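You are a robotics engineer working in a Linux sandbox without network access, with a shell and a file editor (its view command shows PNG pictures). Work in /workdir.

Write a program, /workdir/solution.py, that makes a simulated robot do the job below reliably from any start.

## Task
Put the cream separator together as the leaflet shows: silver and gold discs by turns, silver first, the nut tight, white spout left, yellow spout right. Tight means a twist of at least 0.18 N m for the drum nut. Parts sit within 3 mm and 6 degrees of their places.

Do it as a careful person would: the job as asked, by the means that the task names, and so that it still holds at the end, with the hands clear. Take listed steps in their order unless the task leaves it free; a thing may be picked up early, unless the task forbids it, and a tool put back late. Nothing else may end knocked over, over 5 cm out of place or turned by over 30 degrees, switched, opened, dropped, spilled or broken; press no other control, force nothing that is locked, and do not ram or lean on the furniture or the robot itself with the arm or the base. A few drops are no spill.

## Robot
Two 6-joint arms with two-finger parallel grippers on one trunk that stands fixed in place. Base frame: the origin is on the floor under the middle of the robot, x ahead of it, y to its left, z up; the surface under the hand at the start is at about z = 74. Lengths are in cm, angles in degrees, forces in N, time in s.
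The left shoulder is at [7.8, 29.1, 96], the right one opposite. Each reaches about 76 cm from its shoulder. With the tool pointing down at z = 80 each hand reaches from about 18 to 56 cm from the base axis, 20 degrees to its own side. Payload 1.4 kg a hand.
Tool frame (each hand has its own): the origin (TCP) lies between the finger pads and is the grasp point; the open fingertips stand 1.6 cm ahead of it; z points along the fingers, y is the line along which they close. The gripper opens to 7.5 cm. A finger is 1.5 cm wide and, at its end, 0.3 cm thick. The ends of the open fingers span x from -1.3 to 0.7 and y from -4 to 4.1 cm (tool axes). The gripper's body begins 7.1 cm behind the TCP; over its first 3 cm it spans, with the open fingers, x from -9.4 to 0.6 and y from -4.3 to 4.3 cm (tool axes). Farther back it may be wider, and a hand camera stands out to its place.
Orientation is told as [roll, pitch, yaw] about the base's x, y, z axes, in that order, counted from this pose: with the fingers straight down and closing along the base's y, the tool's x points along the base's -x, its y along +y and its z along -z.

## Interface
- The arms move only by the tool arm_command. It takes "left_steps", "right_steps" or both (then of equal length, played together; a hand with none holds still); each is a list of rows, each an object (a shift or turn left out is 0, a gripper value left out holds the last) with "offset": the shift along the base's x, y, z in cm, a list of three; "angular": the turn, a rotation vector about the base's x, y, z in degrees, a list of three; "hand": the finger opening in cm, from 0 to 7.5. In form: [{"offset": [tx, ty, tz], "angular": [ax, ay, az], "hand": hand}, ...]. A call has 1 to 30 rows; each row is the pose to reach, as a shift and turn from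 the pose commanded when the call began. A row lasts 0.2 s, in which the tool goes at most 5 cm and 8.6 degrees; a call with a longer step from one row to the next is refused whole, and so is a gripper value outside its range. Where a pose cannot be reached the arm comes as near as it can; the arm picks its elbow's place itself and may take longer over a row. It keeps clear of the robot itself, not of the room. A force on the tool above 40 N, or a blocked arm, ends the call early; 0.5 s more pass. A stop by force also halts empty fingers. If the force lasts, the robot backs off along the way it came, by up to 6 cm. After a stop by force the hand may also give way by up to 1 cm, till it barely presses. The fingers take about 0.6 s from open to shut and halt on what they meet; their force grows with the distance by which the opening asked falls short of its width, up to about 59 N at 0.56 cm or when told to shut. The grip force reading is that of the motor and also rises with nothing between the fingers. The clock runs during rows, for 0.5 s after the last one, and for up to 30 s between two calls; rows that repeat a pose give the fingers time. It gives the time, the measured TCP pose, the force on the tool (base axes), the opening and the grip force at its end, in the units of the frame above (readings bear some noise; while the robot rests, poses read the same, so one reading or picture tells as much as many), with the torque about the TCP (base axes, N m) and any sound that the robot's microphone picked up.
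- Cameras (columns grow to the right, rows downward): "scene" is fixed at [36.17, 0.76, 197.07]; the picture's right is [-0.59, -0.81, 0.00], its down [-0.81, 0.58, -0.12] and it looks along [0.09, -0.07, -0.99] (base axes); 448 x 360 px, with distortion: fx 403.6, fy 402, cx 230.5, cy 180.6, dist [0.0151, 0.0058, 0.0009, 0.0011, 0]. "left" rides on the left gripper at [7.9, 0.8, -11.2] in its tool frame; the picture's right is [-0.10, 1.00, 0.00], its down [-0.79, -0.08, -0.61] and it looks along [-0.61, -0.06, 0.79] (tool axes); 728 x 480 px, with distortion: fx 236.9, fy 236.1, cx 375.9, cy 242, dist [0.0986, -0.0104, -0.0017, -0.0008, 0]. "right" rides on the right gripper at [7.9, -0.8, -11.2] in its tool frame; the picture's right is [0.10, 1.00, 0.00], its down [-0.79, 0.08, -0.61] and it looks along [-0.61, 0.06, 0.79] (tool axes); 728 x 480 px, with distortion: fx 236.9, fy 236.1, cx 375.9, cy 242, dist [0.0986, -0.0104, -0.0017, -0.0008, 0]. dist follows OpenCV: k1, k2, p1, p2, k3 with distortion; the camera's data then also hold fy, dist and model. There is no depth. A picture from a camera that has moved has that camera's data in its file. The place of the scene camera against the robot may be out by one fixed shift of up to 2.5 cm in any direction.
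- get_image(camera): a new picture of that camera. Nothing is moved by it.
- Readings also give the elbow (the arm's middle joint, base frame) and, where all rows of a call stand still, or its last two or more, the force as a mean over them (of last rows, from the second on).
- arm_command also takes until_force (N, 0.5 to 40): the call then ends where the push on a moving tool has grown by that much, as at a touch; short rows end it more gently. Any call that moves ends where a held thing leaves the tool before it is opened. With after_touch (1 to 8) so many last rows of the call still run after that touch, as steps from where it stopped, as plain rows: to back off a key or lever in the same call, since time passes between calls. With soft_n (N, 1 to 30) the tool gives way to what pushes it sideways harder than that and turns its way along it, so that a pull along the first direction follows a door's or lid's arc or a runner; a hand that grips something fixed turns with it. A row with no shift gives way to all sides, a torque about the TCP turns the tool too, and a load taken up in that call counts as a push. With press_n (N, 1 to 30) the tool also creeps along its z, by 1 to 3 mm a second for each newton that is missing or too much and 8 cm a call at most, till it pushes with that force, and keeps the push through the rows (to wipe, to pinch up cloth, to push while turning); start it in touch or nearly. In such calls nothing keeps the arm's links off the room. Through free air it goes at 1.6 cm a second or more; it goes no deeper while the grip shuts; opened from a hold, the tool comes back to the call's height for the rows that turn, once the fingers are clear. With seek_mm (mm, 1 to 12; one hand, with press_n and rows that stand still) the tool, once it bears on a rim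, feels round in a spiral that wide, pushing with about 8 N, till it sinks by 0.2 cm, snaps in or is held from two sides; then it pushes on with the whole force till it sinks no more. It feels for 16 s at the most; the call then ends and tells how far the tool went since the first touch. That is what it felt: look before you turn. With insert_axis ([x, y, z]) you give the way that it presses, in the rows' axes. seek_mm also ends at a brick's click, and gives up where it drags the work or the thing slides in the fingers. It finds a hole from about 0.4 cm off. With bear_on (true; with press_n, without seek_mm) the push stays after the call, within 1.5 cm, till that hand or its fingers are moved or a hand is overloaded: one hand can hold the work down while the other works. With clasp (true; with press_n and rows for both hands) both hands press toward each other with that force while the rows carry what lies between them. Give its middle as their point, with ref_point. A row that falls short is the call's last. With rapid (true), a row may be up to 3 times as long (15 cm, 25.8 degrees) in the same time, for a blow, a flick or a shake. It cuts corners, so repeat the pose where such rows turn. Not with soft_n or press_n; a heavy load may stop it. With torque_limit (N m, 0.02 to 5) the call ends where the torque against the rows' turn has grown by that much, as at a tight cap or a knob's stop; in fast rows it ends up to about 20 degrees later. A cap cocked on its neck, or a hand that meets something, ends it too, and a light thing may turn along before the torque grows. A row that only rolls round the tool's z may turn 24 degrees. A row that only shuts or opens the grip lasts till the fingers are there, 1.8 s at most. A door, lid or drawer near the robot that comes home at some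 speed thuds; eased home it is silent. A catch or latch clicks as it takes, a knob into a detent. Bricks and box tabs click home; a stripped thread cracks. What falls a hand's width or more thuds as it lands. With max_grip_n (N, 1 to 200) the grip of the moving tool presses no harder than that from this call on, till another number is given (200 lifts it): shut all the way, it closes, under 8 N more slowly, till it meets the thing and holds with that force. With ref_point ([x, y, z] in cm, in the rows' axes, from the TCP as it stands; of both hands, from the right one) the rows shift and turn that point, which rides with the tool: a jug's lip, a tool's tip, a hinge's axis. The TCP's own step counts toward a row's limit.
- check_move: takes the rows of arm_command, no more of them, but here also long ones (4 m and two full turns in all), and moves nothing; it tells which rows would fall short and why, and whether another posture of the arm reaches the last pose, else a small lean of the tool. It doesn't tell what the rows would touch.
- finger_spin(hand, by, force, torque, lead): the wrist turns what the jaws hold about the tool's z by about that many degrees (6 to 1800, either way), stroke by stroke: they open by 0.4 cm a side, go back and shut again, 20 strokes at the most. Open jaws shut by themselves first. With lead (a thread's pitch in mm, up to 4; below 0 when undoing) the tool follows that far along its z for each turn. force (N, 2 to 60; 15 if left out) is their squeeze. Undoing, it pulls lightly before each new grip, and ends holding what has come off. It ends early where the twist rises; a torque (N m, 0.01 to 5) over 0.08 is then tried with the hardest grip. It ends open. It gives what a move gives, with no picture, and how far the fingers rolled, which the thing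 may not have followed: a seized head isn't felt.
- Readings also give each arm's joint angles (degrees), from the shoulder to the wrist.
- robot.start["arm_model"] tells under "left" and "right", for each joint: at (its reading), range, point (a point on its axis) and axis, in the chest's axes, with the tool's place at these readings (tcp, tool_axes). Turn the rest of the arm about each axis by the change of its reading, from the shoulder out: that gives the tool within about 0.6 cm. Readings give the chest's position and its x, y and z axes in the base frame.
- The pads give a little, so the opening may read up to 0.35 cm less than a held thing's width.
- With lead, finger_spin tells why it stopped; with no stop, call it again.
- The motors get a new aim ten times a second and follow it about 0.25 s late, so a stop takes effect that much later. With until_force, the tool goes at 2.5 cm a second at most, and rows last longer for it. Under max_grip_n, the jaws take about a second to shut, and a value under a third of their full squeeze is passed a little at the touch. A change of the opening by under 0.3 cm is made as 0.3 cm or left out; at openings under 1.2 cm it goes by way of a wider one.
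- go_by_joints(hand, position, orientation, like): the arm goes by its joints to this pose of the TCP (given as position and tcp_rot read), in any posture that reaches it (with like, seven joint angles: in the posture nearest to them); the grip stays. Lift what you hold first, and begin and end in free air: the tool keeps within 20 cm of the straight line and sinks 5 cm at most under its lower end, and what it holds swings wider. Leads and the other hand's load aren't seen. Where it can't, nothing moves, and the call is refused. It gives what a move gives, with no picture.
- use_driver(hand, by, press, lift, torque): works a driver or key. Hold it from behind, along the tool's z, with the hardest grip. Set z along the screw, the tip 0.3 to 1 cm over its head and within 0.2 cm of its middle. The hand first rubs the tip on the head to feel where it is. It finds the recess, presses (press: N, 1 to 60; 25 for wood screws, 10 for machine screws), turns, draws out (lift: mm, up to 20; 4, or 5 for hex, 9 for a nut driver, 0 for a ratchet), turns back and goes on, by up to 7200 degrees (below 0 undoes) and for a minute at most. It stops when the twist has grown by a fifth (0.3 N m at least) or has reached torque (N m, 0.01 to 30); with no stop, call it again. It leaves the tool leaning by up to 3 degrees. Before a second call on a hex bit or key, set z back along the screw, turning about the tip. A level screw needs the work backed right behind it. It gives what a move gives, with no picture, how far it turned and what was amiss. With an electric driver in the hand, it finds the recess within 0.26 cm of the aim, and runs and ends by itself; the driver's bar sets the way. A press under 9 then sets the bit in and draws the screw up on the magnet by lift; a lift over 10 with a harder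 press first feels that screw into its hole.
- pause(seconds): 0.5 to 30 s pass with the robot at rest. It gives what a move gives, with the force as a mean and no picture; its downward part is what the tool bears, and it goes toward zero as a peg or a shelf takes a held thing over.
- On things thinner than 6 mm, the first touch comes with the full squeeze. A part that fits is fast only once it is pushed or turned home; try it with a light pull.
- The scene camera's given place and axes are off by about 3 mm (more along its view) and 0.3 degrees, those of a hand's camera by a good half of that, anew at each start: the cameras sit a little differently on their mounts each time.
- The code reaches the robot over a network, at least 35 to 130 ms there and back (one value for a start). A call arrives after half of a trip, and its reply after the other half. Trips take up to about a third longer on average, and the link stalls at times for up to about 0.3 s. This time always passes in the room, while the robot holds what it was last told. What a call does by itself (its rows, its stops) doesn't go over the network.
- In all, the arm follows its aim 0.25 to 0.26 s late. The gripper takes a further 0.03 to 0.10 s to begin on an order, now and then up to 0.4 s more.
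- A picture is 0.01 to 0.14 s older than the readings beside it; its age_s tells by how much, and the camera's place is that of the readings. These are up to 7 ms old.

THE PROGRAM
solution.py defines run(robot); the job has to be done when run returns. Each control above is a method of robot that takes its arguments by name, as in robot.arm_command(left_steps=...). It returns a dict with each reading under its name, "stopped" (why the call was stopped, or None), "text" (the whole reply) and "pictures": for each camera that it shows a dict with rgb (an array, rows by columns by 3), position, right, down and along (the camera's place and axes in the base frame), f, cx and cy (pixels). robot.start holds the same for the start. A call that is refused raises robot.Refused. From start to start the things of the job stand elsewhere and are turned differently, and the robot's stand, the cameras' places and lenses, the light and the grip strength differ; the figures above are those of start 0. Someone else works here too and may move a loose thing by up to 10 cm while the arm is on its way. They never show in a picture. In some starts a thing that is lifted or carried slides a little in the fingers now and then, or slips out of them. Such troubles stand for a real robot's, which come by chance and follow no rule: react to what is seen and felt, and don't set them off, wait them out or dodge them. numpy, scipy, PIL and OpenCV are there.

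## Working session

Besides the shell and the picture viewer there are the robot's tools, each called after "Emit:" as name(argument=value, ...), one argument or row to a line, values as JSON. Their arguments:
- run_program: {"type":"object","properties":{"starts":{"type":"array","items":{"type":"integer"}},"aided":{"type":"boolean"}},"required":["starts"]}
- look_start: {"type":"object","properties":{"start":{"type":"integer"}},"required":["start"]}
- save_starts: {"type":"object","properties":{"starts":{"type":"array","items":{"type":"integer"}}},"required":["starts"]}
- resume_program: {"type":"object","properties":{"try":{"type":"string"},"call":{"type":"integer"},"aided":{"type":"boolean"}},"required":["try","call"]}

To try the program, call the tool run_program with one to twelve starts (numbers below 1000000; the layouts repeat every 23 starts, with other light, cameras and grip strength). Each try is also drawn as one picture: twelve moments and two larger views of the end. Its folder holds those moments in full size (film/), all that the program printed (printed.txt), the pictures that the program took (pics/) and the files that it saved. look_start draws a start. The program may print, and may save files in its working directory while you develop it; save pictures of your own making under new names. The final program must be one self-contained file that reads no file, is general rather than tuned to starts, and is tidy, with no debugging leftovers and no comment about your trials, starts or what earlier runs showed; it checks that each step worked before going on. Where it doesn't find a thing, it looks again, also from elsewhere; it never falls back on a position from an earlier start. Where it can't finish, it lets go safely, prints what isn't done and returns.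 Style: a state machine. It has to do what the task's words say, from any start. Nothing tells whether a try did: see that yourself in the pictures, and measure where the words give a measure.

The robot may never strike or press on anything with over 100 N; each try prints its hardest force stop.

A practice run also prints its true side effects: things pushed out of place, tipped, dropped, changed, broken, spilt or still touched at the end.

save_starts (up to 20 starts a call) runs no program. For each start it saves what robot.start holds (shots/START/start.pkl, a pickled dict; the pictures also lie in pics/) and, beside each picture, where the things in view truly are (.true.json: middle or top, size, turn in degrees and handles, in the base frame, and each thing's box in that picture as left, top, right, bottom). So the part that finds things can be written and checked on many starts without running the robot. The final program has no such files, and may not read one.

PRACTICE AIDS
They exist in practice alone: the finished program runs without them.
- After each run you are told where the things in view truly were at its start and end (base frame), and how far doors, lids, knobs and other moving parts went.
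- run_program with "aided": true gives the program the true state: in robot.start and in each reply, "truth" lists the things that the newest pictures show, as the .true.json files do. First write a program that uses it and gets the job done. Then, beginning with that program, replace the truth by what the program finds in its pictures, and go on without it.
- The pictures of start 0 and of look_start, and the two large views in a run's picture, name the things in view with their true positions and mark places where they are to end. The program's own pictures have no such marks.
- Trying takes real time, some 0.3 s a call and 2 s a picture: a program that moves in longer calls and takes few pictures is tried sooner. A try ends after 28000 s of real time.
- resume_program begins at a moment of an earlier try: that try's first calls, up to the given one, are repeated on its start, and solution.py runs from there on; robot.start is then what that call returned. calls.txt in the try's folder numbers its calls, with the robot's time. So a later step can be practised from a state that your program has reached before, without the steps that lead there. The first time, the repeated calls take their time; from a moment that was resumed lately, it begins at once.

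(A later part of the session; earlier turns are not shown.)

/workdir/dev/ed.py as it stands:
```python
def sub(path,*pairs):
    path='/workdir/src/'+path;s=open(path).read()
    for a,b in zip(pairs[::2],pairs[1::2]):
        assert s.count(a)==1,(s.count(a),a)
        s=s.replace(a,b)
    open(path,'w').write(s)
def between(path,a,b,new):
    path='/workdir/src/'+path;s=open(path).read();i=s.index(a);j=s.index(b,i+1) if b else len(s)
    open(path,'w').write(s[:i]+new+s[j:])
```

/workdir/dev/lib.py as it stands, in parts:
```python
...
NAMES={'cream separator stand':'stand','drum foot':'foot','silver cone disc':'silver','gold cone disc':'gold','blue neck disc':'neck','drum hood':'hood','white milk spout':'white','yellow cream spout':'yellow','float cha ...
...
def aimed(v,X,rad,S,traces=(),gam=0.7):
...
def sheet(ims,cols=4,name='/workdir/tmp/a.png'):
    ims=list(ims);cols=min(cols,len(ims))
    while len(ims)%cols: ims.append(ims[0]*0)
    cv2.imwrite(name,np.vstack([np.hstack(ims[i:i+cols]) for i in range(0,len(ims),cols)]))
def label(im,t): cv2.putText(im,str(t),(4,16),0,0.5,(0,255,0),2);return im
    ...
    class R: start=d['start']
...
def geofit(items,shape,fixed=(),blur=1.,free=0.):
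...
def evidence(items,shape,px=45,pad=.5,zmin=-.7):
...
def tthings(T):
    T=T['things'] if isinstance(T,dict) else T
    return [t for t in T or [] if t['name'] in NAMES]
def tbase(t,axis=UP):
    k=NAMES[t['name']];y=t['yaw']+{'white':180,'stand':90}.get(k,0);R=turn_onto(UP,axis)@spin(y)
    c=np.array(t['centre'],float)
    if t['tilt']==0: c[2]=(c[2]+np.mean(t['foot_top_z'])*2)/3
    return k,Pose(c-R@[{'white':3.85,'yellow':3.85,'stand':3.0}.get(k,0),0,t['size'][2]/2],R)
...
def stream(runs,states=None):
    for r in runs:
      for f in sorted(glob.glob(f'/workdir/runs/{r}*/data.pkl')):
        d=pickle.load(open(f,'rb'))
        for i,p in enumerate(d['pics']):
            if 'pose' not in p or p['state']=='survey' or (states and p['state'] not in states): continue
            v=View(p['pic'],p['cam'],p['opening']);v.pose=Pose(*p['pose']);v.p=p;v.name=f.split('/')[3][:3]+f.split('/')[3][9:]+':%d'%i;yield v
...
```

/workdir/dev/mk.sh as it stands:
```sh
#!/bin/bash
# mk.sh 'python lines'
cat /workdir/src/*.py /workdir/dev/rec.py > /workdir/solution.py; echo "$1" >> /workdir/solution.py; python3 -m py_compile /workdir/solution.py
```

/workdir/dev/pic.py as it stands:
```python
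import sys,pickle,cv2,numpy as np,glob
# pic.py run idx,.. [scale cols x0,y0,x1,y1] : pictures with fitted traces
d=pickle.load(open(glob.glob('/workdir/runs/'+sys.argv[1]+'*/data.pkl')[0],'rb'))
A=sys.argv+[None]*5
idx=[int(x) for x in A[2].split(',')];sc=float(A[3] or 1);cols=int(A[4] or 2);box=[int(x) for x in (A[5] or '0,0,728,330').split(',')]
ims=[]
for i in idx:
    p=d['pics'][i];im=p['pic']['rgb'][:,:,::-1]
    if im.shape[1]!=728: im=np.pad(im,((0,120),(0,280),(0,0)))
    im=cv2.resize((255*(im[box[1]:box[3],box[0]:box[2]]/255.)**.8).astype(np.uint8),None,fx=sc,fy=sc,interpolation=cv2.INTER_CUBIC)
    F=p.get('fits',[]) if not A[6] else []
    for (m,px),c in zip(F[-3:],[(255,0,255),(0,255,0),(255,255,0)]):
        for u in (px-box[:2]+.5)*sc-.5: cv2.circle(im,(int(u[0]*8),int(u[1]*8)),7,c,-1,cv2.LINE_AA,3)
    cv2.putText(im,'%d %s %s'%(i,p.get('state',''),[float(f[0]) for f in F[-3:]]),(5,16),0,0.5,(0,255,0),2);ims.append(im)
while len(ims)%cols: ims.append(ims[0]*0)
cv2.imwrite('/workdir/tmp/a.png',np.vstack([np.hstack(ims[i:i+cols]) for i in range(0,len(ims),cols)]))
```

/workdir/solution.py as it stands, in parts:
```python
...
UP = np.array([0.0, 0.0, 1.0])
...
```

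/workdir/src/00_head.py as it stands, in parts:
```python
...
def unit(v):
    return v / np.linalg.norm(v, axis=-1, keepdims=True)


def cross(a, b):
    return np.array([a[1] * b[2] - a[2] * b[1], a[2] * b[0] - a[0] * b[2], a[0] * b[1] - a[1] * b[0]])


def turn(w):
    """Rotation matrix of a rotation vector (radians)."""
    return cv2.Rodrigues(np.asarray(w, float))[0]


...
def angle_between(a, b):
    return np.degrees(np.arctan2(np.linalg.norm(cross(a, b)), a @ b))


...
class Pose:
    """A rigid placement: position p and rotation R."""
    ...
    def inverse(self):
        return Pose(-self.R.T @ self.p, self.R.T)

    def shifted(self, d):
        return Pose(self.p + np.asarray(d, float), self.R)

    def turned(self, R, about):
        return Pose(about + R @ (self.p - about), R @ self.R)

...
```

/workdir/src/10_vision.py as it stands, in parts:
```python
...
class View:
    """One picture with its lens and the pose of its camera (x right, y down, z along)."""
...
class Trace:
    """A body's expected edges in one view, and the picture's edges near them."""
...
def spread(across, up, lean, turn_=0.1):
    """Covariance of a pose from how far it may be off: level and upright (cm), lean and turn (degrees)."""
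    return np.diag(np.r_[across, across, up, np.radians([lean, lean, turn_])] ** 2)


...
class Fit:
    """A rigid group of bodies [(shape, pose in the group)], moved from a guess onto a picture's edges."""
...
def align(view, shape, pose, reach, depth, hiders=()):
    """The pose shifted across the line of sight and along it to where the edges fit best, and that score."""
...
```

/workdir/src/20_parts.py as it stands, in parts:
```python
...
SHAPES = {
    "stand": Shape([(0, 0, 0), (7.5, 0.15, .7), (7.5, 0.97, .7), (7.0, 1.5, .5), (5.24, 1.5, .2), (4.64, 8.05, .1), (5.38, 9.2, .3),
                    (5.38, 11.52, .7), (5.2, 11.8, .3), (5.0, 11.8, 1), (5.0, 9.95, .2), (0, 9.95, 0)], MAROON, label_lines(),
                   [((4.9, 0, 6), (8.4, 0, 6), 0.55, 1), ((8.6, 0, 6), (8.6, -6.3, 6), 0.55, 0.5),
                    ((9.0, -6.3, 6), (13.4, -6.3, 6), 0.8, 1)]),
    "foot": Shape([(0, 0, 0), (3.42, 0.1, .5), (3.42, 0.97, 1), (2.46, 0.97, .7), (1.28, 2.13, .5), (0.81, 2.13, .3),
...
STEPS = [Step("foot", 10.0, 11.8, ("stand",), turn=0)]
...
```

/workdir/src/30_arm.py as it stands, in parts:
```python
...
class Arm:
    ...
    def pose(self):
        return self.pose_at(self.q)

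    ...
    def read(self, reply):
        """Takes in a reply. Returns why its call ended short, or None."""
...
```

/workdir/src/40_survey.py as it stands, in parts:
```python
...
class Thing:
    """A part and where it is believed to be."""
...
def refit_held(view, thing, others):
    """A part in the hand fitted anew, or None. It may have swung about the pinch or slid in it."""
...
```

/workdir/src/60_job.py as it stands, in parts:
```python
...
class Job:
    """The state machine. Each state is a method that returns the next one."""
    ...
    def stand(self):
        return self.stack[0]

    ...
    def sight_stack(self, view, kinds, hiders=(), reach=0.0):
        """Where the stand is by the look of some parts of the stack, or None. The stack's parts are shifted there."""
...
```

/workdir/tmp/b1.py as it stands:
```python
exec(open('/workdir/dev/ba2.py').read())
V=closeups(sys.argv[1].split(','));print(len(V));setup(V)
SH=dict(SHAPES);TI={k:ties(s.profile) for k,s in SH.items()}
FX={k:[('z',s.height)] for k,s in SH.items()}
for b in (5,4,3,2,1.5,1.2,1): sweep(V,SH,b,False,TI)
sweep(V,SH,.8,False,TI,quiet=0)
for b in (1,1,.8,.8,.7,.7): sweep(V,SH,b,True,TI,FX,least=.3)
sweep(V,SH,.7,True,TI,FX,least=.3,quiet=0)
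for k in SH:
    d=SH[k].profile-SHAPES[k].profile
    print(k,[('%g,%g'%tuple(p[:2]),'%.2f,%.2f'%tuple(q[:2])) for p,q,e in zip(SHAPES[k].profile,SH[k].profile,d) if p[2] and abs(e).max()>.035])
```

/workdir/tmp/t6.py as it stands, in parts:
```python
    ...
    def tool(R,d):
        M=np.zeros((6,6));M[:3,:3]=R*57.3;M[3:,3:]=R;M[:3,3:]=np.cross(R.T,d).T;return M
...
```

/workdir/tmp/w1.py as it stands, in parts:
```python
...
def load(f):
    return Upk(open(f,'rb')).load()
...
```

```bash
cd /workdir; export OMP_NUM_THREADS=1 OPENBLAS_NUM_THREADS=1; cat > tmp/q10.py <<'E'
exec(open('/workdir/dev/lib.py').read())
ims=[];store=[]
for v in stream(['033']):
    p=v.p
    if not p['held'] or p['held'][0] not in('silver','gold'): continue
    k=p['held'][0];tool=Pose(*p['tool']);P=tool*Pose(*p['held'][1:])
    T=[t for t in tthings(p['truth']) if NAMES[t['name']]==k];t=min(T,key=lambda t:np.linalg.norm(np.array(t['centre'])-P.p))
    pinch=tool((0,0,1.0));P0=tool*Pose((-.1,0,1.2),p['held'][2]);R=[]
    for a in range(-24,25,4):
        g=P0.turned(turn(tool.R[:,1]*np.radians(a)),pinch);g=align(v,SHAPES[k],g,.6,0)[0]
        f=Fit(v,[(SHAPES[k],Pose())],g,spread(.3,.3,4,2),[]);R.append((f.match,f))
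    f=max(R,key=lambda r:r[0])[1];h=tool.inverse()*f.pose
    sw=np.degrees(np.arcsin(cross(UP,f.pose.axis)@tool.R[:,1]))
    print(v.name,k,p['state'],'tool tilt %.0f'%angle_between(-UP,tool.axis),'true tilt',t['tilt'],'fit %.1f'%sw,h.p,'m%.2f'%f.match,'o%.2f'%p['opening'])
    store.append((v.name,k,p,f.pose.p,f.pose.R,f.match))
    if v.name in sys.argv[1].split(','): ims.append(label(aimed(v,f.pose((0,0,.8)),3.6,440,[t.points for t in f.traces]),v.name[3:]));ims.append(aimed(v,f.pose((0,0,.8)),3.6,440))
if ims: sheet(ims,4)
pickle.dump(store,open('tmp/discs.pkl','wb'))
E
timeout 500 python3 tmp/q10.py 0330:51,0330:82,0330:93,0331:76,0330:75,0332:79 | grep -v 0331:[456] | head -60
```

```text
0330:43 silver pick tool tilt 20 true tilt 0 fit -0.1 [-0.    0.03  1.21] m0.80 o5.52
0330:44 silver line_up tool tilt 20 true tilt 1 fit -1.0 [0.07 0.04 1.3 ] m0.73 o5.49
0330:45 silver line_up tool tilt 19 true tilt 0 fit -0.4 [0.09 0.04 1.29] m0.74 o5.49
0330:49 gold pick tool tilt 20 true tilt 0 fit 0.1 [0.46 0.05 0.95] m0.67 o5.55
0330:50 gold line_up tool tilt 20 true tilt 1 fit -0.8 [0.43 0.06 0.99] m0.56 o5.55
0330:51 gold line_up tool tilt 21 true tilt 2 fit -3.0 [0.32 0.06 1.13] m0.61 o5.55
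0330:55 silver pick tool tilt 20 true tilt 0 fit 0.3 [0.27 0.04 1.31] m0.80 o5.55
0330:56 silver line_up tool tilt 20 true tilt 1 fit 0.6 [0.29 0.05 1.26] m0.70 o5.55
0330:60 gold pick tool tilt 20 true tilt 3 fit -0.3 [0.24 0.05 1.27] m0.80 o5.55
0330:61 gold line_up tool tilt 20 true tilt 0 fit -1.7 [0.42 0.08 1.07] m0.56 o5.55
0330:65 silver pick tool tilt 20 true tilt 0 fit 0.2 [-0.1   0.03  1.43] m0.77 o5.55
0330:66 silver line_up tool tilt 20 true tilt 1 fit -0.1 [-0.08  0.04  1.38] m0.71 o5.55
0330:70 gold pick tool tilt 19 true tilt 0 fit 0.3 [0.28 0.05 0.94] m0.69 o5.55
0330:71 gold line_up tool tilt 20 true tilt 1 fit -1.2 [0.27 0.07 0.96] m0.61 o5.55
0330:75 silver pick tool tilt 24 true tilt 3 fit -2.2 [-0.55  0.02  1.17] m0.63 o5.55
0330:76 silver line_up tool tilt 22 true tilt 1 fit 1.5 [0.08 0.08 0.49] m0.65 o5.55
0330:77 silver line_up tool tilt 22 true tilt 1 fit 0.4 [0.03 0.07 0.54] m0.64 o5.55
0330:81 gold pick tool tilt 19 true tilt 2 fit 0.4 [-0.05  0.    1.25] m0.71 o5.49
0330:82 gold line_up tool tilt 21 true tilt 2 fit -3.6 [0.17 0.08 1.  ] m0.56 o5.49
0330:86 silver pick tool tilt 24 true tilt 1 fit 0.2 [-0.12  0.04  1.32] m0.69 o5.52
0330:92 silver pick tool tilt 29 true tilt 0 fit 0.7 [-0.08  0.04  1.44] m0.63 o5.49
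0330:93 silver line_up tool tilt 29 true tilt 1 fit 0.6 [0.   0.04 1.36] m0.54 o5.49
0330:94 silver line_up tool tilt 29 true tilt 0 fit 0.3 [-0.03  0.04  1.38] m0.57 o5.49
0330:95 silver line_up tool tilt 29 true tilt 0 fit -0.5 [0.38 0.07 0.89] m0.57 o5.49
0331:70 gold pick tool tilt 15 true tilt 0 fit 0.7 [ 0.22 -0.01  1.27] m0.88 o5.54
0331:71 gold line_up tool tilt 16 true tilt 1 fit 0.3 [ 0.26 -0.01  1.23] m0.66 o5.54
0331:75 silver pick tool tilt 15 true tilt 10 fit -8.8 [-0.35  0.    0.73] m0.64 o5.51
0331:76 silver line_up tool tilt 14 true tilt 8 fit -8.5 [-0.35  0.    0.72] m0.71 o5.51
0331:80 gold pick tool tilt 14 true tilt 0 fit 0.9 [ 0.01 -0.02  1.26] m0.84 o5.53
0331:81 gold line_up tool tilt 16 true tilt 1 fit -1.7 [0.22 0.03 1.02] m0.66 o5.53
0331:85 silver pick tool tilt 19 true tilt 2 fit -1.9 [-0.48 -0.02  0.93] m0.81 o5.54
0331:86 silver line_up tool tilt 17 true tilt 1 fit -1.4 [-0.12  0.02  0.56] m0.67 o5.54
0331:87 silver line_up tool tilt 18 true tilt 1 fit -0.8 [-0.06  0.02  0.5 ] m0.68 o5.54
0332:43 silver pick tool tilt 20 true tilt 0 fit 0.4 [-0.08 -0.03  1.25] m0.85 o5.49
0332:44 silver line_up tool tilt 20 true tilt 1 fit 0.2 [-0.07 -0.02  1.24] m0.71 o5.49
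0332:45 silver line_up tool tilt 20 true tilt 0 fit -0.1 [-0.07 -0.02  1.24] m0.73 o5.49
0332:49 gold pick tool tilt 20 true tilt 1 fit -0.1 [ 0.3  -0.01  0.86] m0.72 o5.51
0332:50 gold line_up tool tilt 20 true tilt 1 fit -2.1 [ 0.16 -0.    1.04] m0.64 o5.51
0332:51 gold line_up tool tilt 18 true tilt 1 fit -0.1 [ 0.2  -0.    0.99] m0.64 o5.51
0332:55 silver pick tool tilt 20 true tilt 0 fit -0.0 [ 0.05 -0.04  1.33] m0.82 o5.54
0332:56 silver line_up tool tilt 20 true tilt 1 fit 0.8 [ 0.1  -0.02  1.26] m0.73 o5.54
0332:60 gold pick tool tilt 19 true tilt 2 fit 0.5 [-0.23 -0.02  1.16] m0.83 o5.54
0332:61 gold line_up tool tilt 20 true tilt 1 fit -1.5 [ 0.09 -0.    0.81] m0.69 o5.54
0332:62 gold line_up tool tilt 20 true tilt 0 fit -0.8 [ 0.1  -0.    0.79] m0.70 o5.54
0332:66 silver pick tool tilt 20 true tilt 0 fit 0.6 [-0.04 -0.04  1.15] m0.78 o5.54
0332:67 silver line_up tool tilt 20 true tilt 1 fit 0.3 [-0.05 -0.03  1.16] m0.71 o5.54
0332:68 silver line_up tool tilt 21 true tilt 0 fit -0.8 [-0.04 -0.03  1.15] m0.70 o5.54
0332:72 gold pick tool tilt 19 true tilt 0 fit 0.1 [ 0.25 -0.02  0.82] m0.73 o5.54
0332:73 gold line_up tool tilt 20 true tilt 1 fit -2.3 [ 0.16 -0.01  0.96] m0.62 o5.54
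0332:77 silver pick tool tilt 29 true tilt 0 fit 0.6 [-0.02 -0.04  1.42] m0.68 o5.54
0332:78 silver line_up tool tilt 29 true tilt 1 fit 1.2 [ 0.03 -0.02  1.38] m0.64 o5.54
0332:79 silver line_up tool tilt 28 true tilt 1 fit 1.7 [ 0.01 -0.03  1.4 ] m0.68 o5.54
0332:80 silver line_up tool tilt 28 true tilt 14 fit 12.7 [ 0.01 -0.06  0.95] m0.58 o5.46
0332:84 gold pick tool tilt 19 true tilt 0 fit 0.6 [-0.03 -0.05  1.21] m0.76 o5.49
0332:85 gold line_up tool tilt 21 true tilt 2 fit -2.5 [0.22 0.   0.94] m0.62 o5.49
0332:89 silver pick tool tilt 32 true tilt 1 fit 1.5 [-0.61 -0.04  1.26] m0.64 o5.56
0332:90 silver line_up tool tilt 34 true tilt 1 fit -0.1 [-0.63 -0.03  1.26] m0.61 o5.56
```

View /workdir/tmp/a.png

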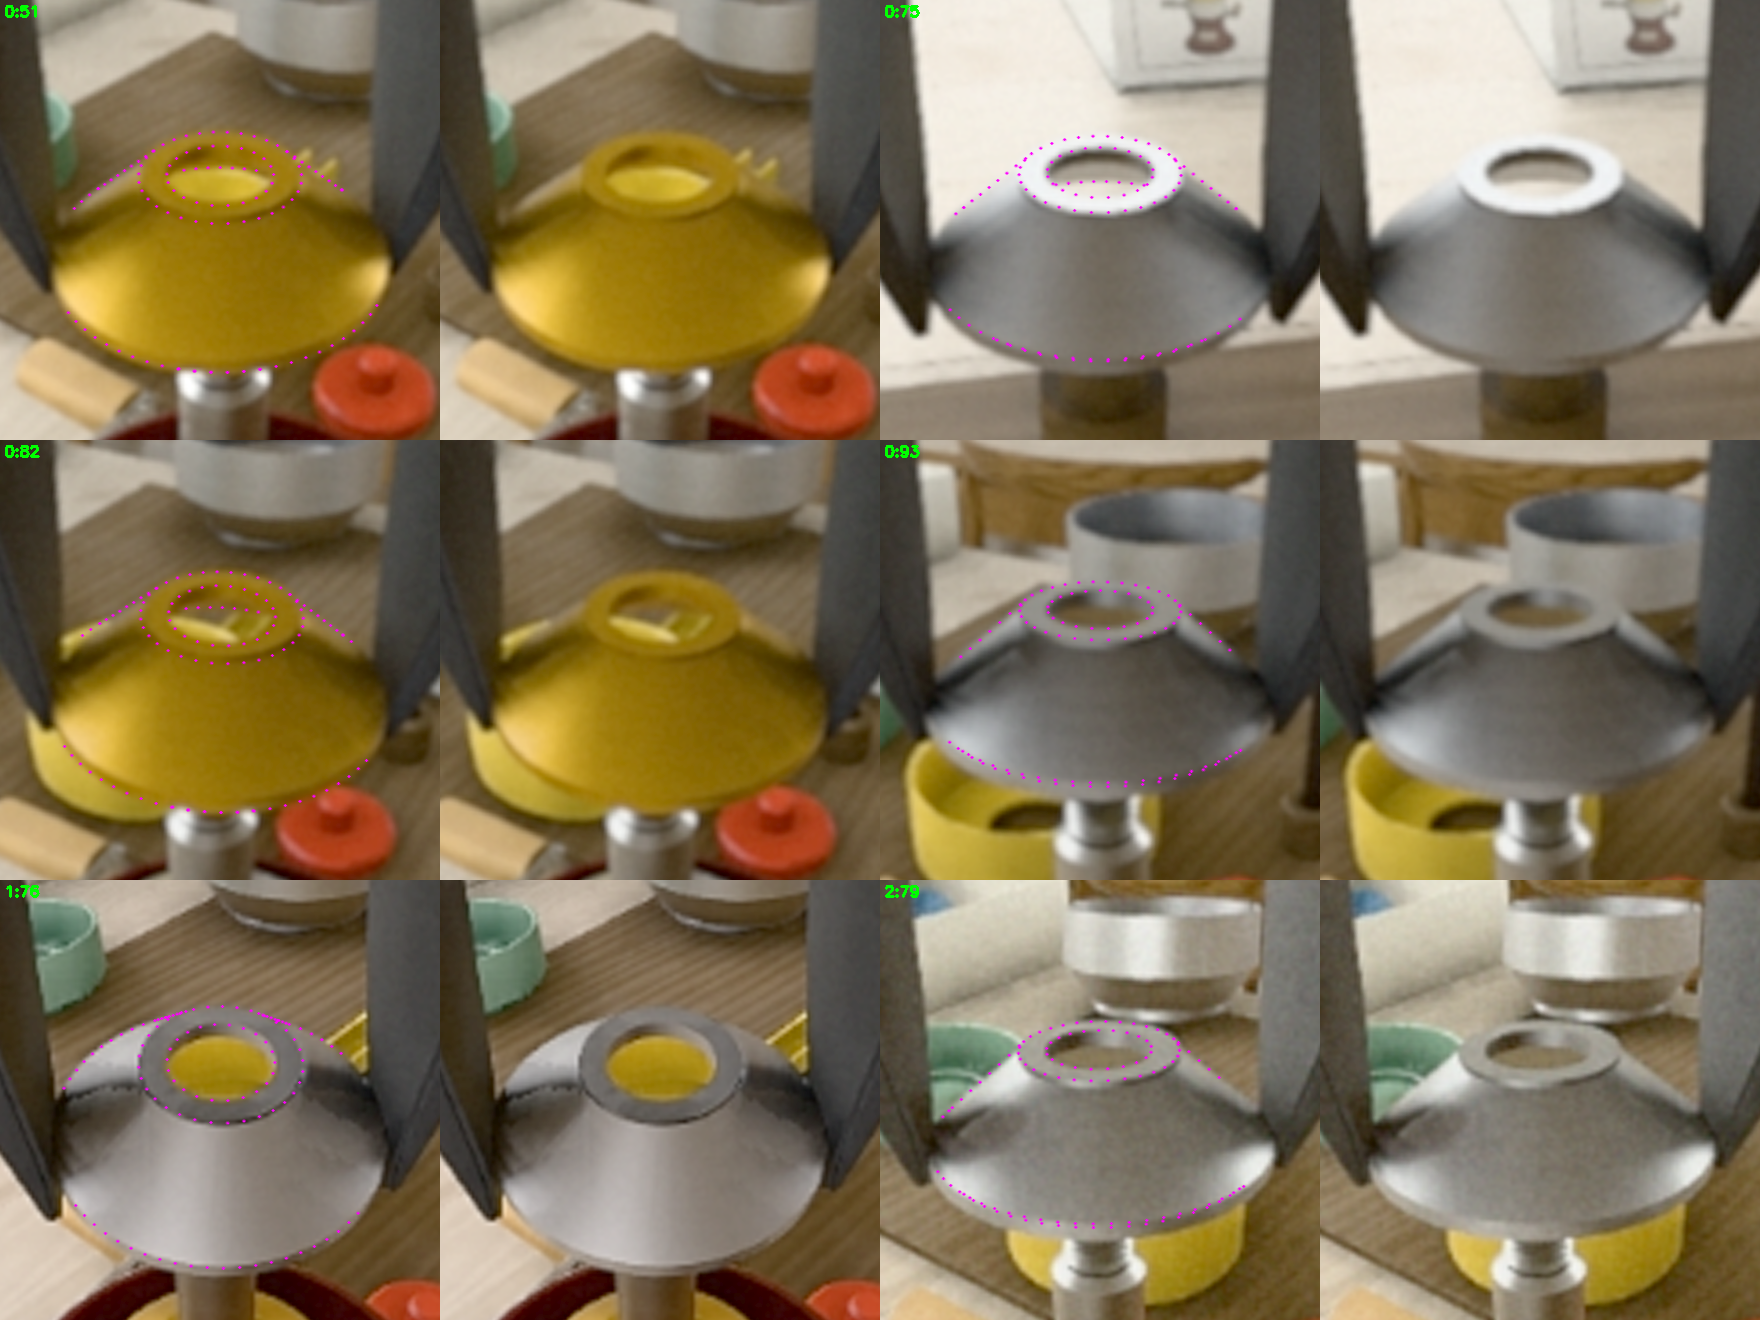

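```bash
cd /workdir; export OMP_NUM_THREADS=1 OPENBLAS_NUM_THREADS=1; cat > tmp/e2.py <<'E'
exec(open('/workdir/dev/ed.py').read())
between('20_parts.py','DISC = [','SHAPES = {','DISC = [(0.84, 1.48, .7), (1.2, 1.48, 0), (2.6, 0.01, 0), (2.8, 0.01, 1), (2.8, 0.22, .5), (1.28, 1.7, 1), (0.84, 1.7, 1)]\n')
E
python3 tmp/e2.py; cat > tmp/q11.py <<'E'
exec(open('/workdir/dev/lib.py').read())
items=[];S=SHAPES['silver']
for name,k,p,a,R,m in pickle.load(open('tmp/discs.pkl','rb')):
    v=View(p['pic'],p['cam'],p['opening']);v.pose=Pose(*p['pose']);tool=Pose(*p['tool']);P=Pose(a,R)
    s=unit(P(S.middle)-v.pose.p)
    f=max((Fit(v,[(S,Pose())],P.shifted(s*d),spread(.3,.3,3,2),[]) for d in(-.3,0,.3,.6)),key=lambda f:f.match)
    items.append((v,f.pose,[]));v.name=name;v.tool=tool;v.k=k
for b in (1,1,.8,.8,.7):
    S,m=geofit(items,S,[('z',1.7),('r',2.8)],b,.3)
    items=[(v,Fit(v,[(S,Pose())],P,spread(.3,.3,3),hd).pose,hd) for v,P,hd in items]
print(m,np.round(S.profile[:,:2],2).tolist())
for v,P,_ in items[:24]: print(v.name,v.k,(v.tool.inverse()*P).p,'%.2f'%Fit(v,[(S,Pose())],P,spread(.3,.3,3)).match)
cv2.imwrite('tmp/a.png',evidence(items,S,200,.3,-.4))
E
timeout 550 python3 tmp/q11.py
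```

```text
0.7613854447255158 [[0.84, 1.4], [1.2, 1.4], [2.6, -0.02], [2.8, -0.02], [2.8, 0.24], [1.28, 1.71], [0.84, 1.71]]
0330:43 silver [0.08 0.04 1.12] 0.71
0330:44 silver [0.14 0.05 1.24] 0.69
0330:45 silver [0.15 0.05 1.24] 0.70
0330:49 gold [0.13 0.02 1.36] 0.75
0330:50 gold [0.22 0.04 1.25] 0.62
0330:51 gold [0.15 0.05 1.33] 0.65
0330:55 silver [0.32 0.04 1.26] 0.73
0330:56 silver [0.32 0.06 1.24] 0.70
0330:60 gold [0.25 0.06 1.28] 0.78
0330:61 gold [0.3  0.07 1.22] 0.62
0330:65 silver [-0.03  0.02  1.37] 0.72
0330:66 silver [-0.03  0.05  1.35] 0.69
0330:70 gold [-0.01  0.02  1.3 ] 0.77
0330:71 gold [-0.01  0.05  1.3 ] 0.66
0330:75 silver [-0.49  0.03  1.12] 0.65
0330:76 silver [-0.45  0.04  1.05] 0.73
0330:77 silver [-0.44  0.04  1.05] 0.71
0330:81 gold [ 0.02 -0.01  1.21] 0.72
0330:82 gold [0.02 0.05 1.18] 0.65
0330:86 silver [-0.1   0.04  1.3 ] 0.73
0330:92 silver [-0.02  0.04  1.37] 0.74
0330:93 silver [-0.    0.04  1.36] 0.59
0330:94 silver [0.02 0.04 1.32] 0.63
0330:95 silver [0.04 0.04 1.31] 0.64
```

View /workdir/tmp/a.png

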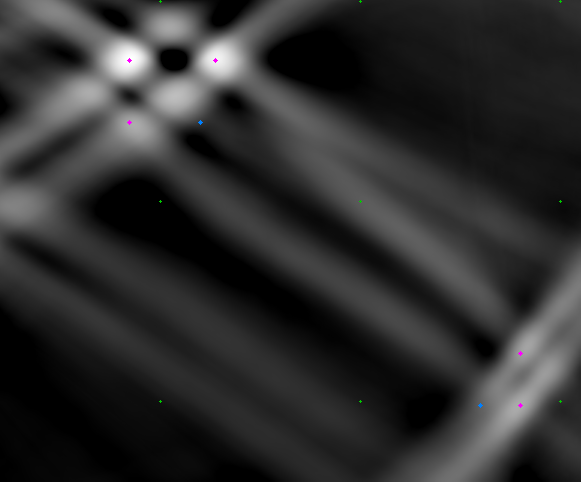

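```bash
cd /workdir; export OMP_NUM_THREADS=1 OPENBLAS_NUM_THREADS=1; cat > tmp/e2.py <<'E'
exec(open('/workdir/dev/ed.py').read())
between('20_parts.py','DISC = [','SHAPES = {','DISC = [(0.84, 1.4, .7), (1.2, 1.4, 0), (2.6, 0, 0), (2.8, 0, 1), (2.8, 0.24, .5), (1.28, 1.7, 1), (0.84, 1.7, 1)]\n')
E
python3 tmp/e2.py; timeout 500 python3 tmp/q9.py 033 | grep -E "silver|gold"; timeout 300 python3 tmp/b1.py 033_start2 | tail -14 | grep -E "silver|gold|neck"
```

```text
0330:44 silver line_up [0.12 0.01 0.06] m0.70 [ 0.07  0.19 -0.01]
0330:49 gold pick [0.33 0.01 0.18] m0.73 
0330:51 gold line_up [-0.01  0.02  0.01] m0.65 [-0.18  0.18 -0.09]
0330:55 silver pick [0.34 0.04 0.06] m0.72 
0330:56 silver line_up [ 0.05  0.02 -0.08] m0.68 [ 0.03 -0.21 -0.04]
0330:75 silver pick [-0.2  -0.14 -0.17] m0.50 
0330:82 gold line_up [ 0.02  0.06 -0.05] m0.65 [-0.39  0.05 -0.17]
0330:93 silver line_up [ 0.01 -0.   -0.01] m0.59 [ 0.02  0.03 -0.15]
0331:44 silver line_up [ 0.02  0.01 -0.02] m0.78 [ 0.2  -0.09 -0.02]
0331:45 silver line_up [-0. -0.  0.] m0.76 [ 0.31 -0.06  0.01]
0331:51 gold line_up [ 0.01  0.   -0.01] m0.75 [0.25 0.05 0.01]
0331:75 silver pick [-0.13 -0.02 -0.17] m0.58 
0331:76 silver line_up [-0.11  0.03 -0.31] m0.72 [-1.61  1.41 -0.26]
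0331:81 gold line_up [ 0.01  0.04 -0.03] m0.71 [-0.22 -0.09 -0.17]
0331:85 silver pick [-0.21 -0.02 -0.39] m0.77 
0331:87 silver line_up [ 0.02  0.   -0.03] m0.76 [0.28 0.26 0.05]
0332:44 silver line_up [ 0.04  0.02 -0.04] m0.71 [ 0.06 -0.24  0.01]
0332:45 silver line_up [ 0.01  0.   -0.02] m0.71 [0.22 0.03 0.01]
0332:51 gold line_up [-0.02  0.    0.02] m0.70 [ 0.35 -0.1  -0.03]
0332:62 gold line_up [-0.   -0.01 -0.01] m0.73 [0.31 0.15 0.02]
0332:67 silver line_up [ 0.03  0.01 -0.03] m0.73 [ 0.04 -0.23 -0.08]
0332:68 silver line_up [ 0.02  0.   -0.03] m0.68 [0.16 0.22 0.03]
0332:77 silver pick [ 0.33 -0.04  0.11] m0.74 
0332:78 silver line_up [ 0.07  0.02 -0.08] m0.70 [ 0.04 -0.23 -0.07]
0332:79 silver line_up [ 0.03 -0.   -0.03] m0.73 [ 0.49 -0.16  0.08]
0332:80 silver line_up [ 0.03 -0.02 -0.48] m0.69 [ 3.42 -1.04  1.17]
0332:85 gold line_up [ 0.01  0.03 -0.03] m0.66 [-0.23 -0.01 -0.09]
0332:89 silver pick [-0.5  -0.03 -0.16] m0.68 
silver 25 [ 0.16 -0.01  0.01] [0.76 0.38 0.25]
gold 16 [-0.02 -0.01 -0.07] [0.2  0.09 0.06]
blur 0.7 {'stand': '0.74/53', 'yellow': '0.77/2', 'foot': '0.81/42', 'neck': '0.85/19', 'silver': '0.74/113', 'gold': '0.76/112', 'hood': '0.74/21'}
silver []
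gold [('0.84,1.4', '0.86,1.36')]
neck [('1.25,1.5', '1.26,1.54')]
```

```bash
cd /workdir; export OMP_NUM_THREADS=1 OPENBLAS_NUM_THREADS=1; cat > tmp/q12.py <<'E'
exec(open('/workdir/dev/lib.py').read())
ims=[];hold=None
for v in stream(['033']):
    p=v.p
    if not p['held']: hold=None;continue
    k=p['held'][0];tool=Pose(*p['tool'])
    if k not in('silver','gold'): continue
    if hold is None: hold=Pose(*p['held'][1:])
    v.arm=type('A',(),dict(pose=tool))
    things=[Thing(kk,Pose(a,R)) for kk,a,R in p['things']];stack=things[-p['n']:]
    t=Thing(k,tool*hold);f=refit_held(v,t,stack);hold=tool.inverse()*f.pose
    if v.name not in sys.argv[1].split(','): continue
    step=STEPS[p['n']-1];j=Job.__new__(Job);j.stack=stack
    ax=j.sight_stack(v,step.bases,[(t.shape,f.pose)],.7)
    T=[(tbase(x,f.pose.axis),x) for x in tthings(p['truth'])];A=[q for (kk,q),x in T if kk=='stand'][0]
    for (kk,q),x in T:
        if np.linalg.norm((q.p-A.p)[:2])<4 and (kk in('foot',) or q.p[2]>92): print('  true',kk,A.inverse()(q.p),x['tilt'])
    print(v.name,'seen',ax.inverse()(f.pose.p),'lean',ax.axis,'cam',ax.inverse()(v.pose.p),hold.p)
    tr=[Trace(v,s.shape,ax*j.stand.pose.inverse()*s.pose,2,[o.body for o in stack if o is not s]+[(t.shape,f.pose)]).points for s in stack[:2]]
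    ims.append(label(aimed(v,ax((0,0,14)),10,620,tr+[f.traces[0].points]),v.name[3:]))
sheet(ims,3)
E
timeout 500 python3 tmp/q12.py 0332:79,0331:45,0332:51,0332:80,0331:76,0330:82
```

```text
  stack [-0.05  0.07 -0.03] lean 0.5 m 0.68 w 311 [0.03 0.04 0.04]
  true foot [ 0.24 -0.1  10.06] 0
  true gold [ 0.43 -0.43 20.72] 2
0330:82 seen [ 0.04 -0.38 20.56] lean [0.01 0.   1.  ] cam [-6.11  9.76 29.15] [0.03 0.05 1.16]
  stack [-0.19 -0.07 -0.09] lean 0.7 m 0.77 w 397 [0.03 0.03 0.04]
  true foot [-0.16  0.07  9.93] 0
  true silver [-0.48  0.18 20.46] 0
0331:45 seen [-0.17  0.12 20.47] lean [0.01 0.   1.  ] cam [-7.65  9.31 29.38] [-0.05  0.    1.09]
  stack [-0.11  0.05 -0.05] lean 0.7 m 0.74 w 317 [0.02 0.02 0.04]
  true foot [ 1.   -0.83 10.22] 0
  true silver [ 1.47 -1.4  21.16] 8
0331:76 seen [-0.14  0.01 20.9 ] lean [0.01 0.   1.  ] cam [-7.59  8.16 30.48] [-0.3   0.01  0.67]
  stack [-0.2 -0.2  0.2] lean 0.8 m 0.76 w 343 [0.03 0.03 0.04]
  true foot [-0.16  0.06  9.93] 0
  true gold [-0.18  0.   20.4 ] 1
0332:51 seen [ 0.17 -0.1  20.36] lean [0.01 0.01 1.  ] cam [-6.38  9.4  29.7 ] [-0.01 -0.02  1.23]
  stack [-0.09 -0.17  0.23] lean 0.9 m 0.74 w 321 [0.03 0.04 0.03]
  true foot [-0.26  0.05  9.89] 0
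  true silver [-0.34 -0.11 20.16] 1
0332:79 seen [ 0.14 -0.27 20.24] lean [0.01 0.01 1.  ] cam [-7.99  9.74 27.54] [ 0.11 -0.03  1.28]
  stack [-0.16 -0.2   0.27] lean 0.8 m 0.74 w 327 [0.03 0.04 0.03]
  true foot [-2.    0.58  9.02] 0
  true silver [-3.62  1.12 19.36] 14
0332:80 seen [-0.2   0.08 20.53] lean [0.01 0.01 1.  ] cam [-8.1   9.95 27.43] [ 0.14 -0.05  0.8 ]
```

View /workdir/tmp/a.png

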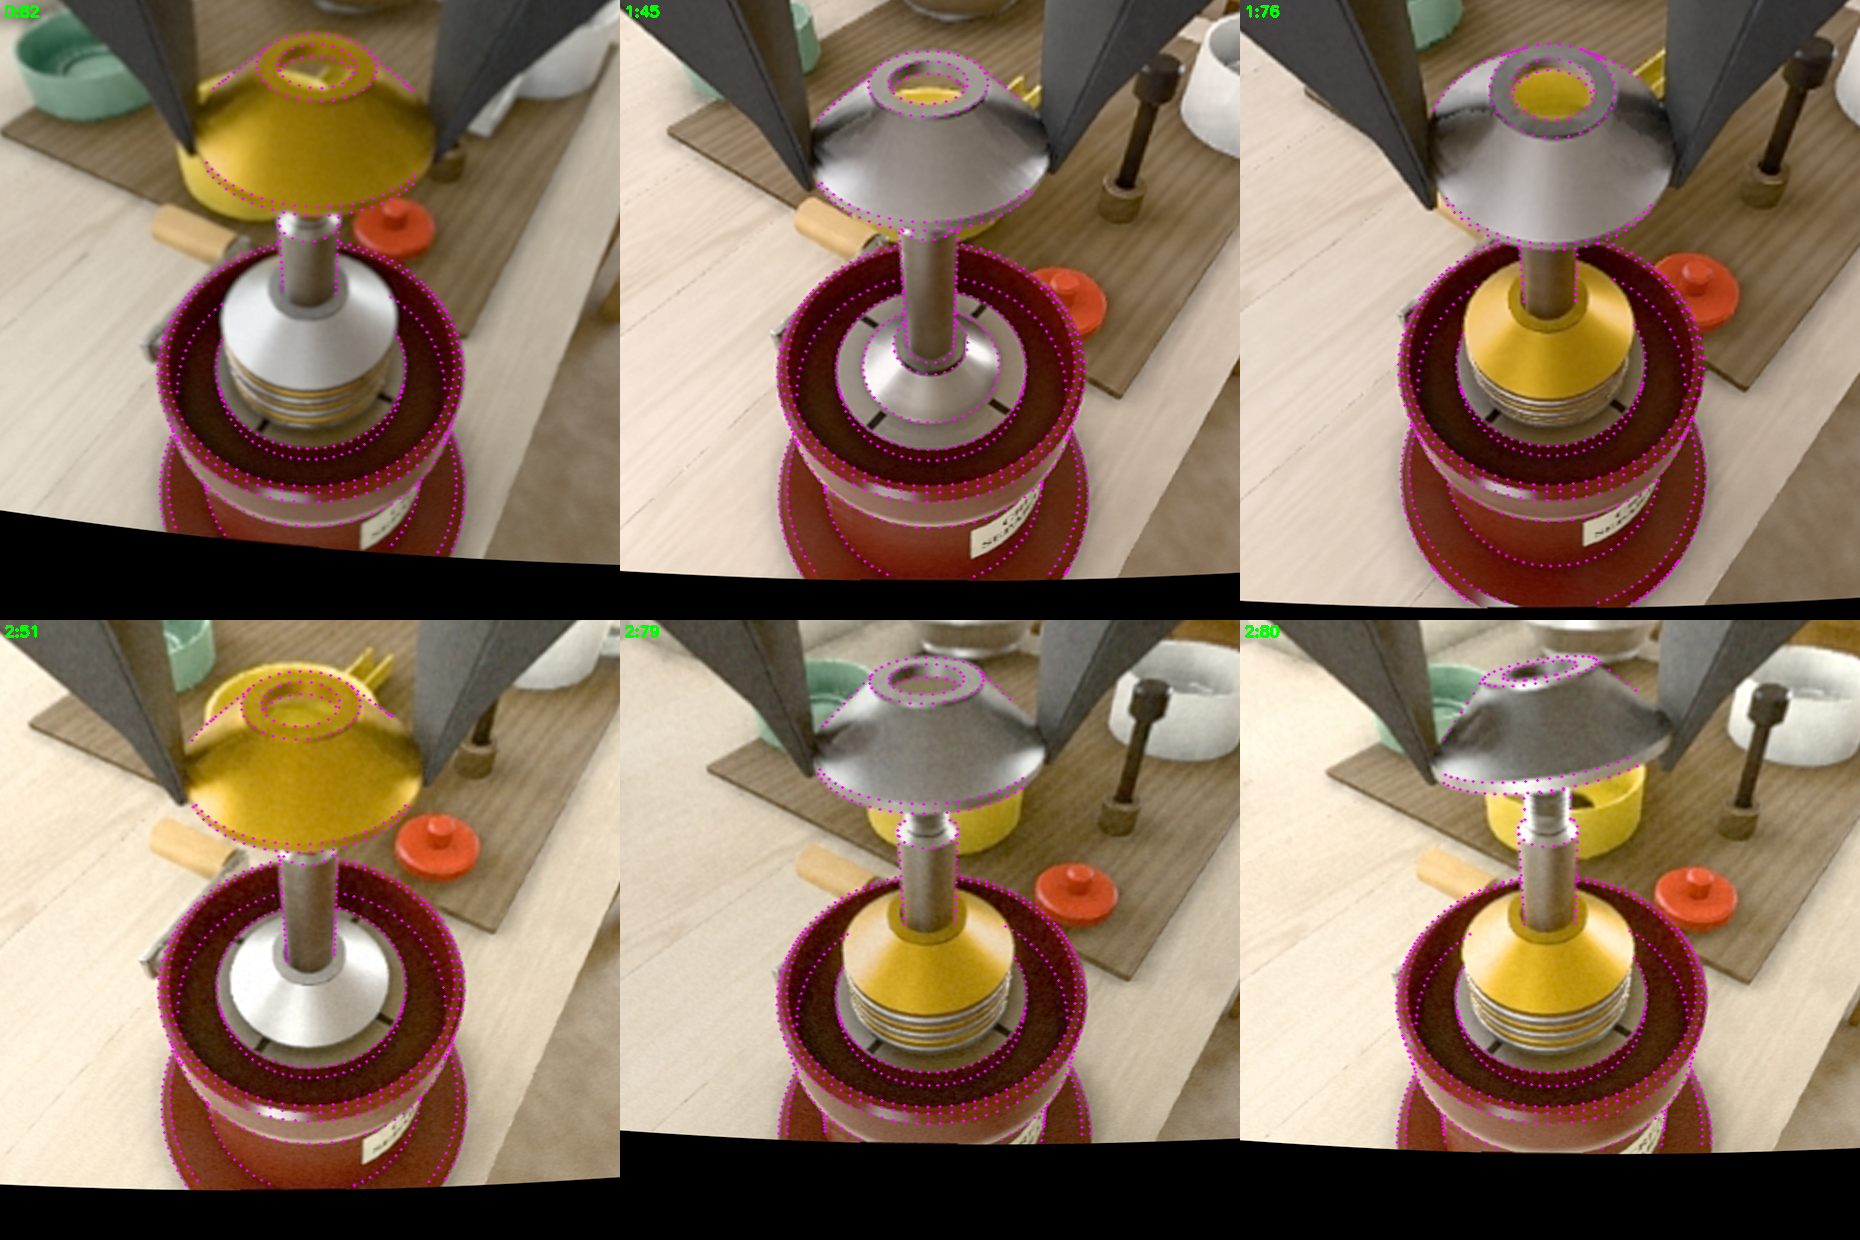

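```bash
cd /workdir; dev/mk.sh 'RESUME=("033_start1",844)
def HOOK(j): j.state=j.choose'; sed -n 843,846p runs/033_start1/calls.txt | cut -c1-150
```

```text
843 1437.4 s arm_command
844 1437.5 s get_image
845 1443.4 s arm_command
846 1444.6 s arm_command
```

Emit:
resume_program(
  try="033_start1",
  call=844,
)

```text
start 1: the program ran to its end; ended at 1488 s after 37 calls; force stops 0; side effects: none; picture: runs/034_start1/film.png
truly, at the start (base frame, cm): cream separator stand middle [49.2, 3.2, 79.9], turned 27.0 degrees; drum foot middle [39.2, 22.6, 79.6], turned -35.0 degrees; silver cone disc middle [43.8, 43.9, 76.9], turned -90.0 degrees; gold cone disc middle [35.0, 52.6, 76.9], turned -90.0 degrees; silver cone disc middle [60.7, 24.7, 76.9], turned -90.0 degrees; gold cone disc middle [52.5, 44.0, 76.9], turned -90.0 degrees; silver cone disc middle [52.4, 52.7, 76.9], turned -90.0 degrees; gold cone disc middle [43.8, 35.2, 76.9], turned -90.0 degrees; silver cone disc middle [60.6, 33.7, 76.9], turned -90.0 degrees; gold cone disc middle [43.7, 52.6, 76.9], turned -90.0 degrees; silver cone disc middle [52.5, 35.3, 76.9], turned -90.0 degrees; blue neck disc middle [34.2, 36.8, 76.2], turned 56.0 degrees; drum hood middle [49.7, 24.6, 78.4], turned -90.0 degrees; white milk spout middle [35.8, -45.1, 77.6], turned 99.0 degrees; yellow cream spout middle [50.6, -22.3, 77.1], turned -90.0 degrees; float chamber middle [72.9, -22.4, 76.7], turned 9.0 degrees
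truly, at the end (base frame, cm): cream separator stand middle [40.4, -2.1, 79.9], turned -89.0 degrees; drum foot middle [37.4, -2.1, 88.8], turned -94.0 degrees; silver cone disc middle [37.4, -2.1, 85.9], turned -162.0 degrees; gold cone disc middle [37.4, -2.1, 86.3], turned 178.0 degrees; silver cone disc middle [37.3, -2.1, 89.1], turned -133.0 degrees; gold cone disc middle [37.4, -2.1, 88.7], turned -163.0 degrees; silver cone disc middle [37.4, -2.1, 87.5], turned -172.0 degrees; gold cone disc middle [37.4, -2.1, 87.1], turned -153.0 degrees; gold cone disc middle [37.4, -2.1, 87.9], turned -172.0 degrees; silver cone disc middle [37.4, -2.1, 86.7], turned -147.0 degrees; blue neck disc middle [37.3, -2.1, 90.1], turned -17.0 degrees; drum hood middle [37.4, -2.1, 88.6], turned -133.0 degrees; white milk spout middle [37.6, 1.8, 87.8], turned -91.0 degrees; yellow cream spout middle [37.6, -5.9, 92.2], turned -90.0 degrees; float chamber middle [37.6, -2.1, 95.8], turned 49.0 degrees; red float middle [37.7, -2.1, 96.1], turned 41.0 degrees
The cream separator is put together.
calls 37 pics 10 cpu 5
```

```bash
cd /workdir; grep -v STATE runs/034_start1/log.txt | cut -c1-150; python3 dev/pic.py 034 5,6,8,9 2 2 200,0,560,280
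```

```text
844 pick plug right [ 38.91 -24.98  74.87] tilt 35.00 
847   seen plug [ 0.16  0.   -0.08] m 0.66 lean 0.9
851   seen plug [0.11 0.09 0.06] m 0.68 lean 0.4
852   at grip [-0.27 -0.16 -0.15] None
853   width 2.28
856   in hand [ 0.24  0.06 -0.11] [-0.28  0.99  0.14] m 0.78 w 106 o 2.28
859   in hand [-0.01  0.    0.01] [-0.   -0.12 -0.04] m 0.83 w 106 o 2.28
859   stack [-0.25  0.13 -0.13] lean 0.8 m 0.81 w 388 [0.05 0.05 0.01]
859   lined [ 0.17 -0.12  0.26] lean 1.15
861   low 26.85 [-0.25 -0.17 26.94] [1.4 1.4 0.9]
862   low 26.41 [-0.24 -0.18 26.55] [1.2 1.  0.6]
863   low 25.96 [ 0.08  0.05 26.15] [1.5 1.5 0.9]
864   low 25.51 [ 0.01  0.1  25.27] [1.3 1.9 2. ]
865   low 25.06 [ 0.01  0.1  25.06] [1.4 2.5 0.3]
866   low 24.62 [ 0.05  0.04 24.66] [1.  1.7 1.9]
867   low 24.17 [-0.07  0.14 24.25] [1.4 1.2 0.1]
867   felt 0.20
868   in hand [-0.1   0.    0.07] [-0.01 -0.51  0.03] m 0.82 w 68 o 2.28
868   stack [-0.45  0.21 -0.01] lean 0.7 m 0.83 w 389 [0.04 0.04 0.01]
868 lowered plug [0.15 0.16 0.08] proud 0.09 lean 0.7 [1.4 1.2 0.1]
870   in hand [-0.01  0.    0.01] [-0.02 -0.05  0.04] m 0.81 w 70 o 2.28
870   stack [-0.34  0.03 -0.08] lean 0.9 m 0.84 w 390 [0.04 0.04 0.01]
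870 lowered plug [0.16 0.16 0.14] proud 0.15 lean 0.5 [-0.1 -1.1 -1.9]
872   in hand [-0.02 -0.01  0.02] [ 0.03 -0.03 -0.05] m 0.82 w 70 o 2.28
872   stack [-0.42  0.11 -0.08] lean 1.0 m 0.85 w 390 [0.04 0.04 0.01]
872 lowered plug [0.18 0.17 0.13] proud 0.14 lean 0.5 [ 0.3  0.1 -0.2]
874   in hand [-0.   -0.    0.01] [ 0.02  0.01 -0.04] m 0.82 w 70 o 2.28
874   stack [-0.44  0.12 -0.08] lean 0.9 m 0.85 w 389 [0.04 0.04 0.01]
874 lowered plug [0.19 0.18 0.18] proud 0.19 lean 0.5 [-0.4 -0.2 -0.8]
878   stack [-0.35  0.22 -0.02] lean 0.7 m 0.83 w 402 [0.06 0.06 0.02]
878 placed plug [-0.    0.04 -0.01] lean 0.4 off 0.0 m 0.77 w 80
880   stack [-0.26  0.07 -0.11] lean 0.6 m 0.81 w 374 [0.06 0.05 0.02]
880 placed plug [ 0.05 -0.01  0.04] lean 0.3 off 0.0 m 0.77 w 89
```

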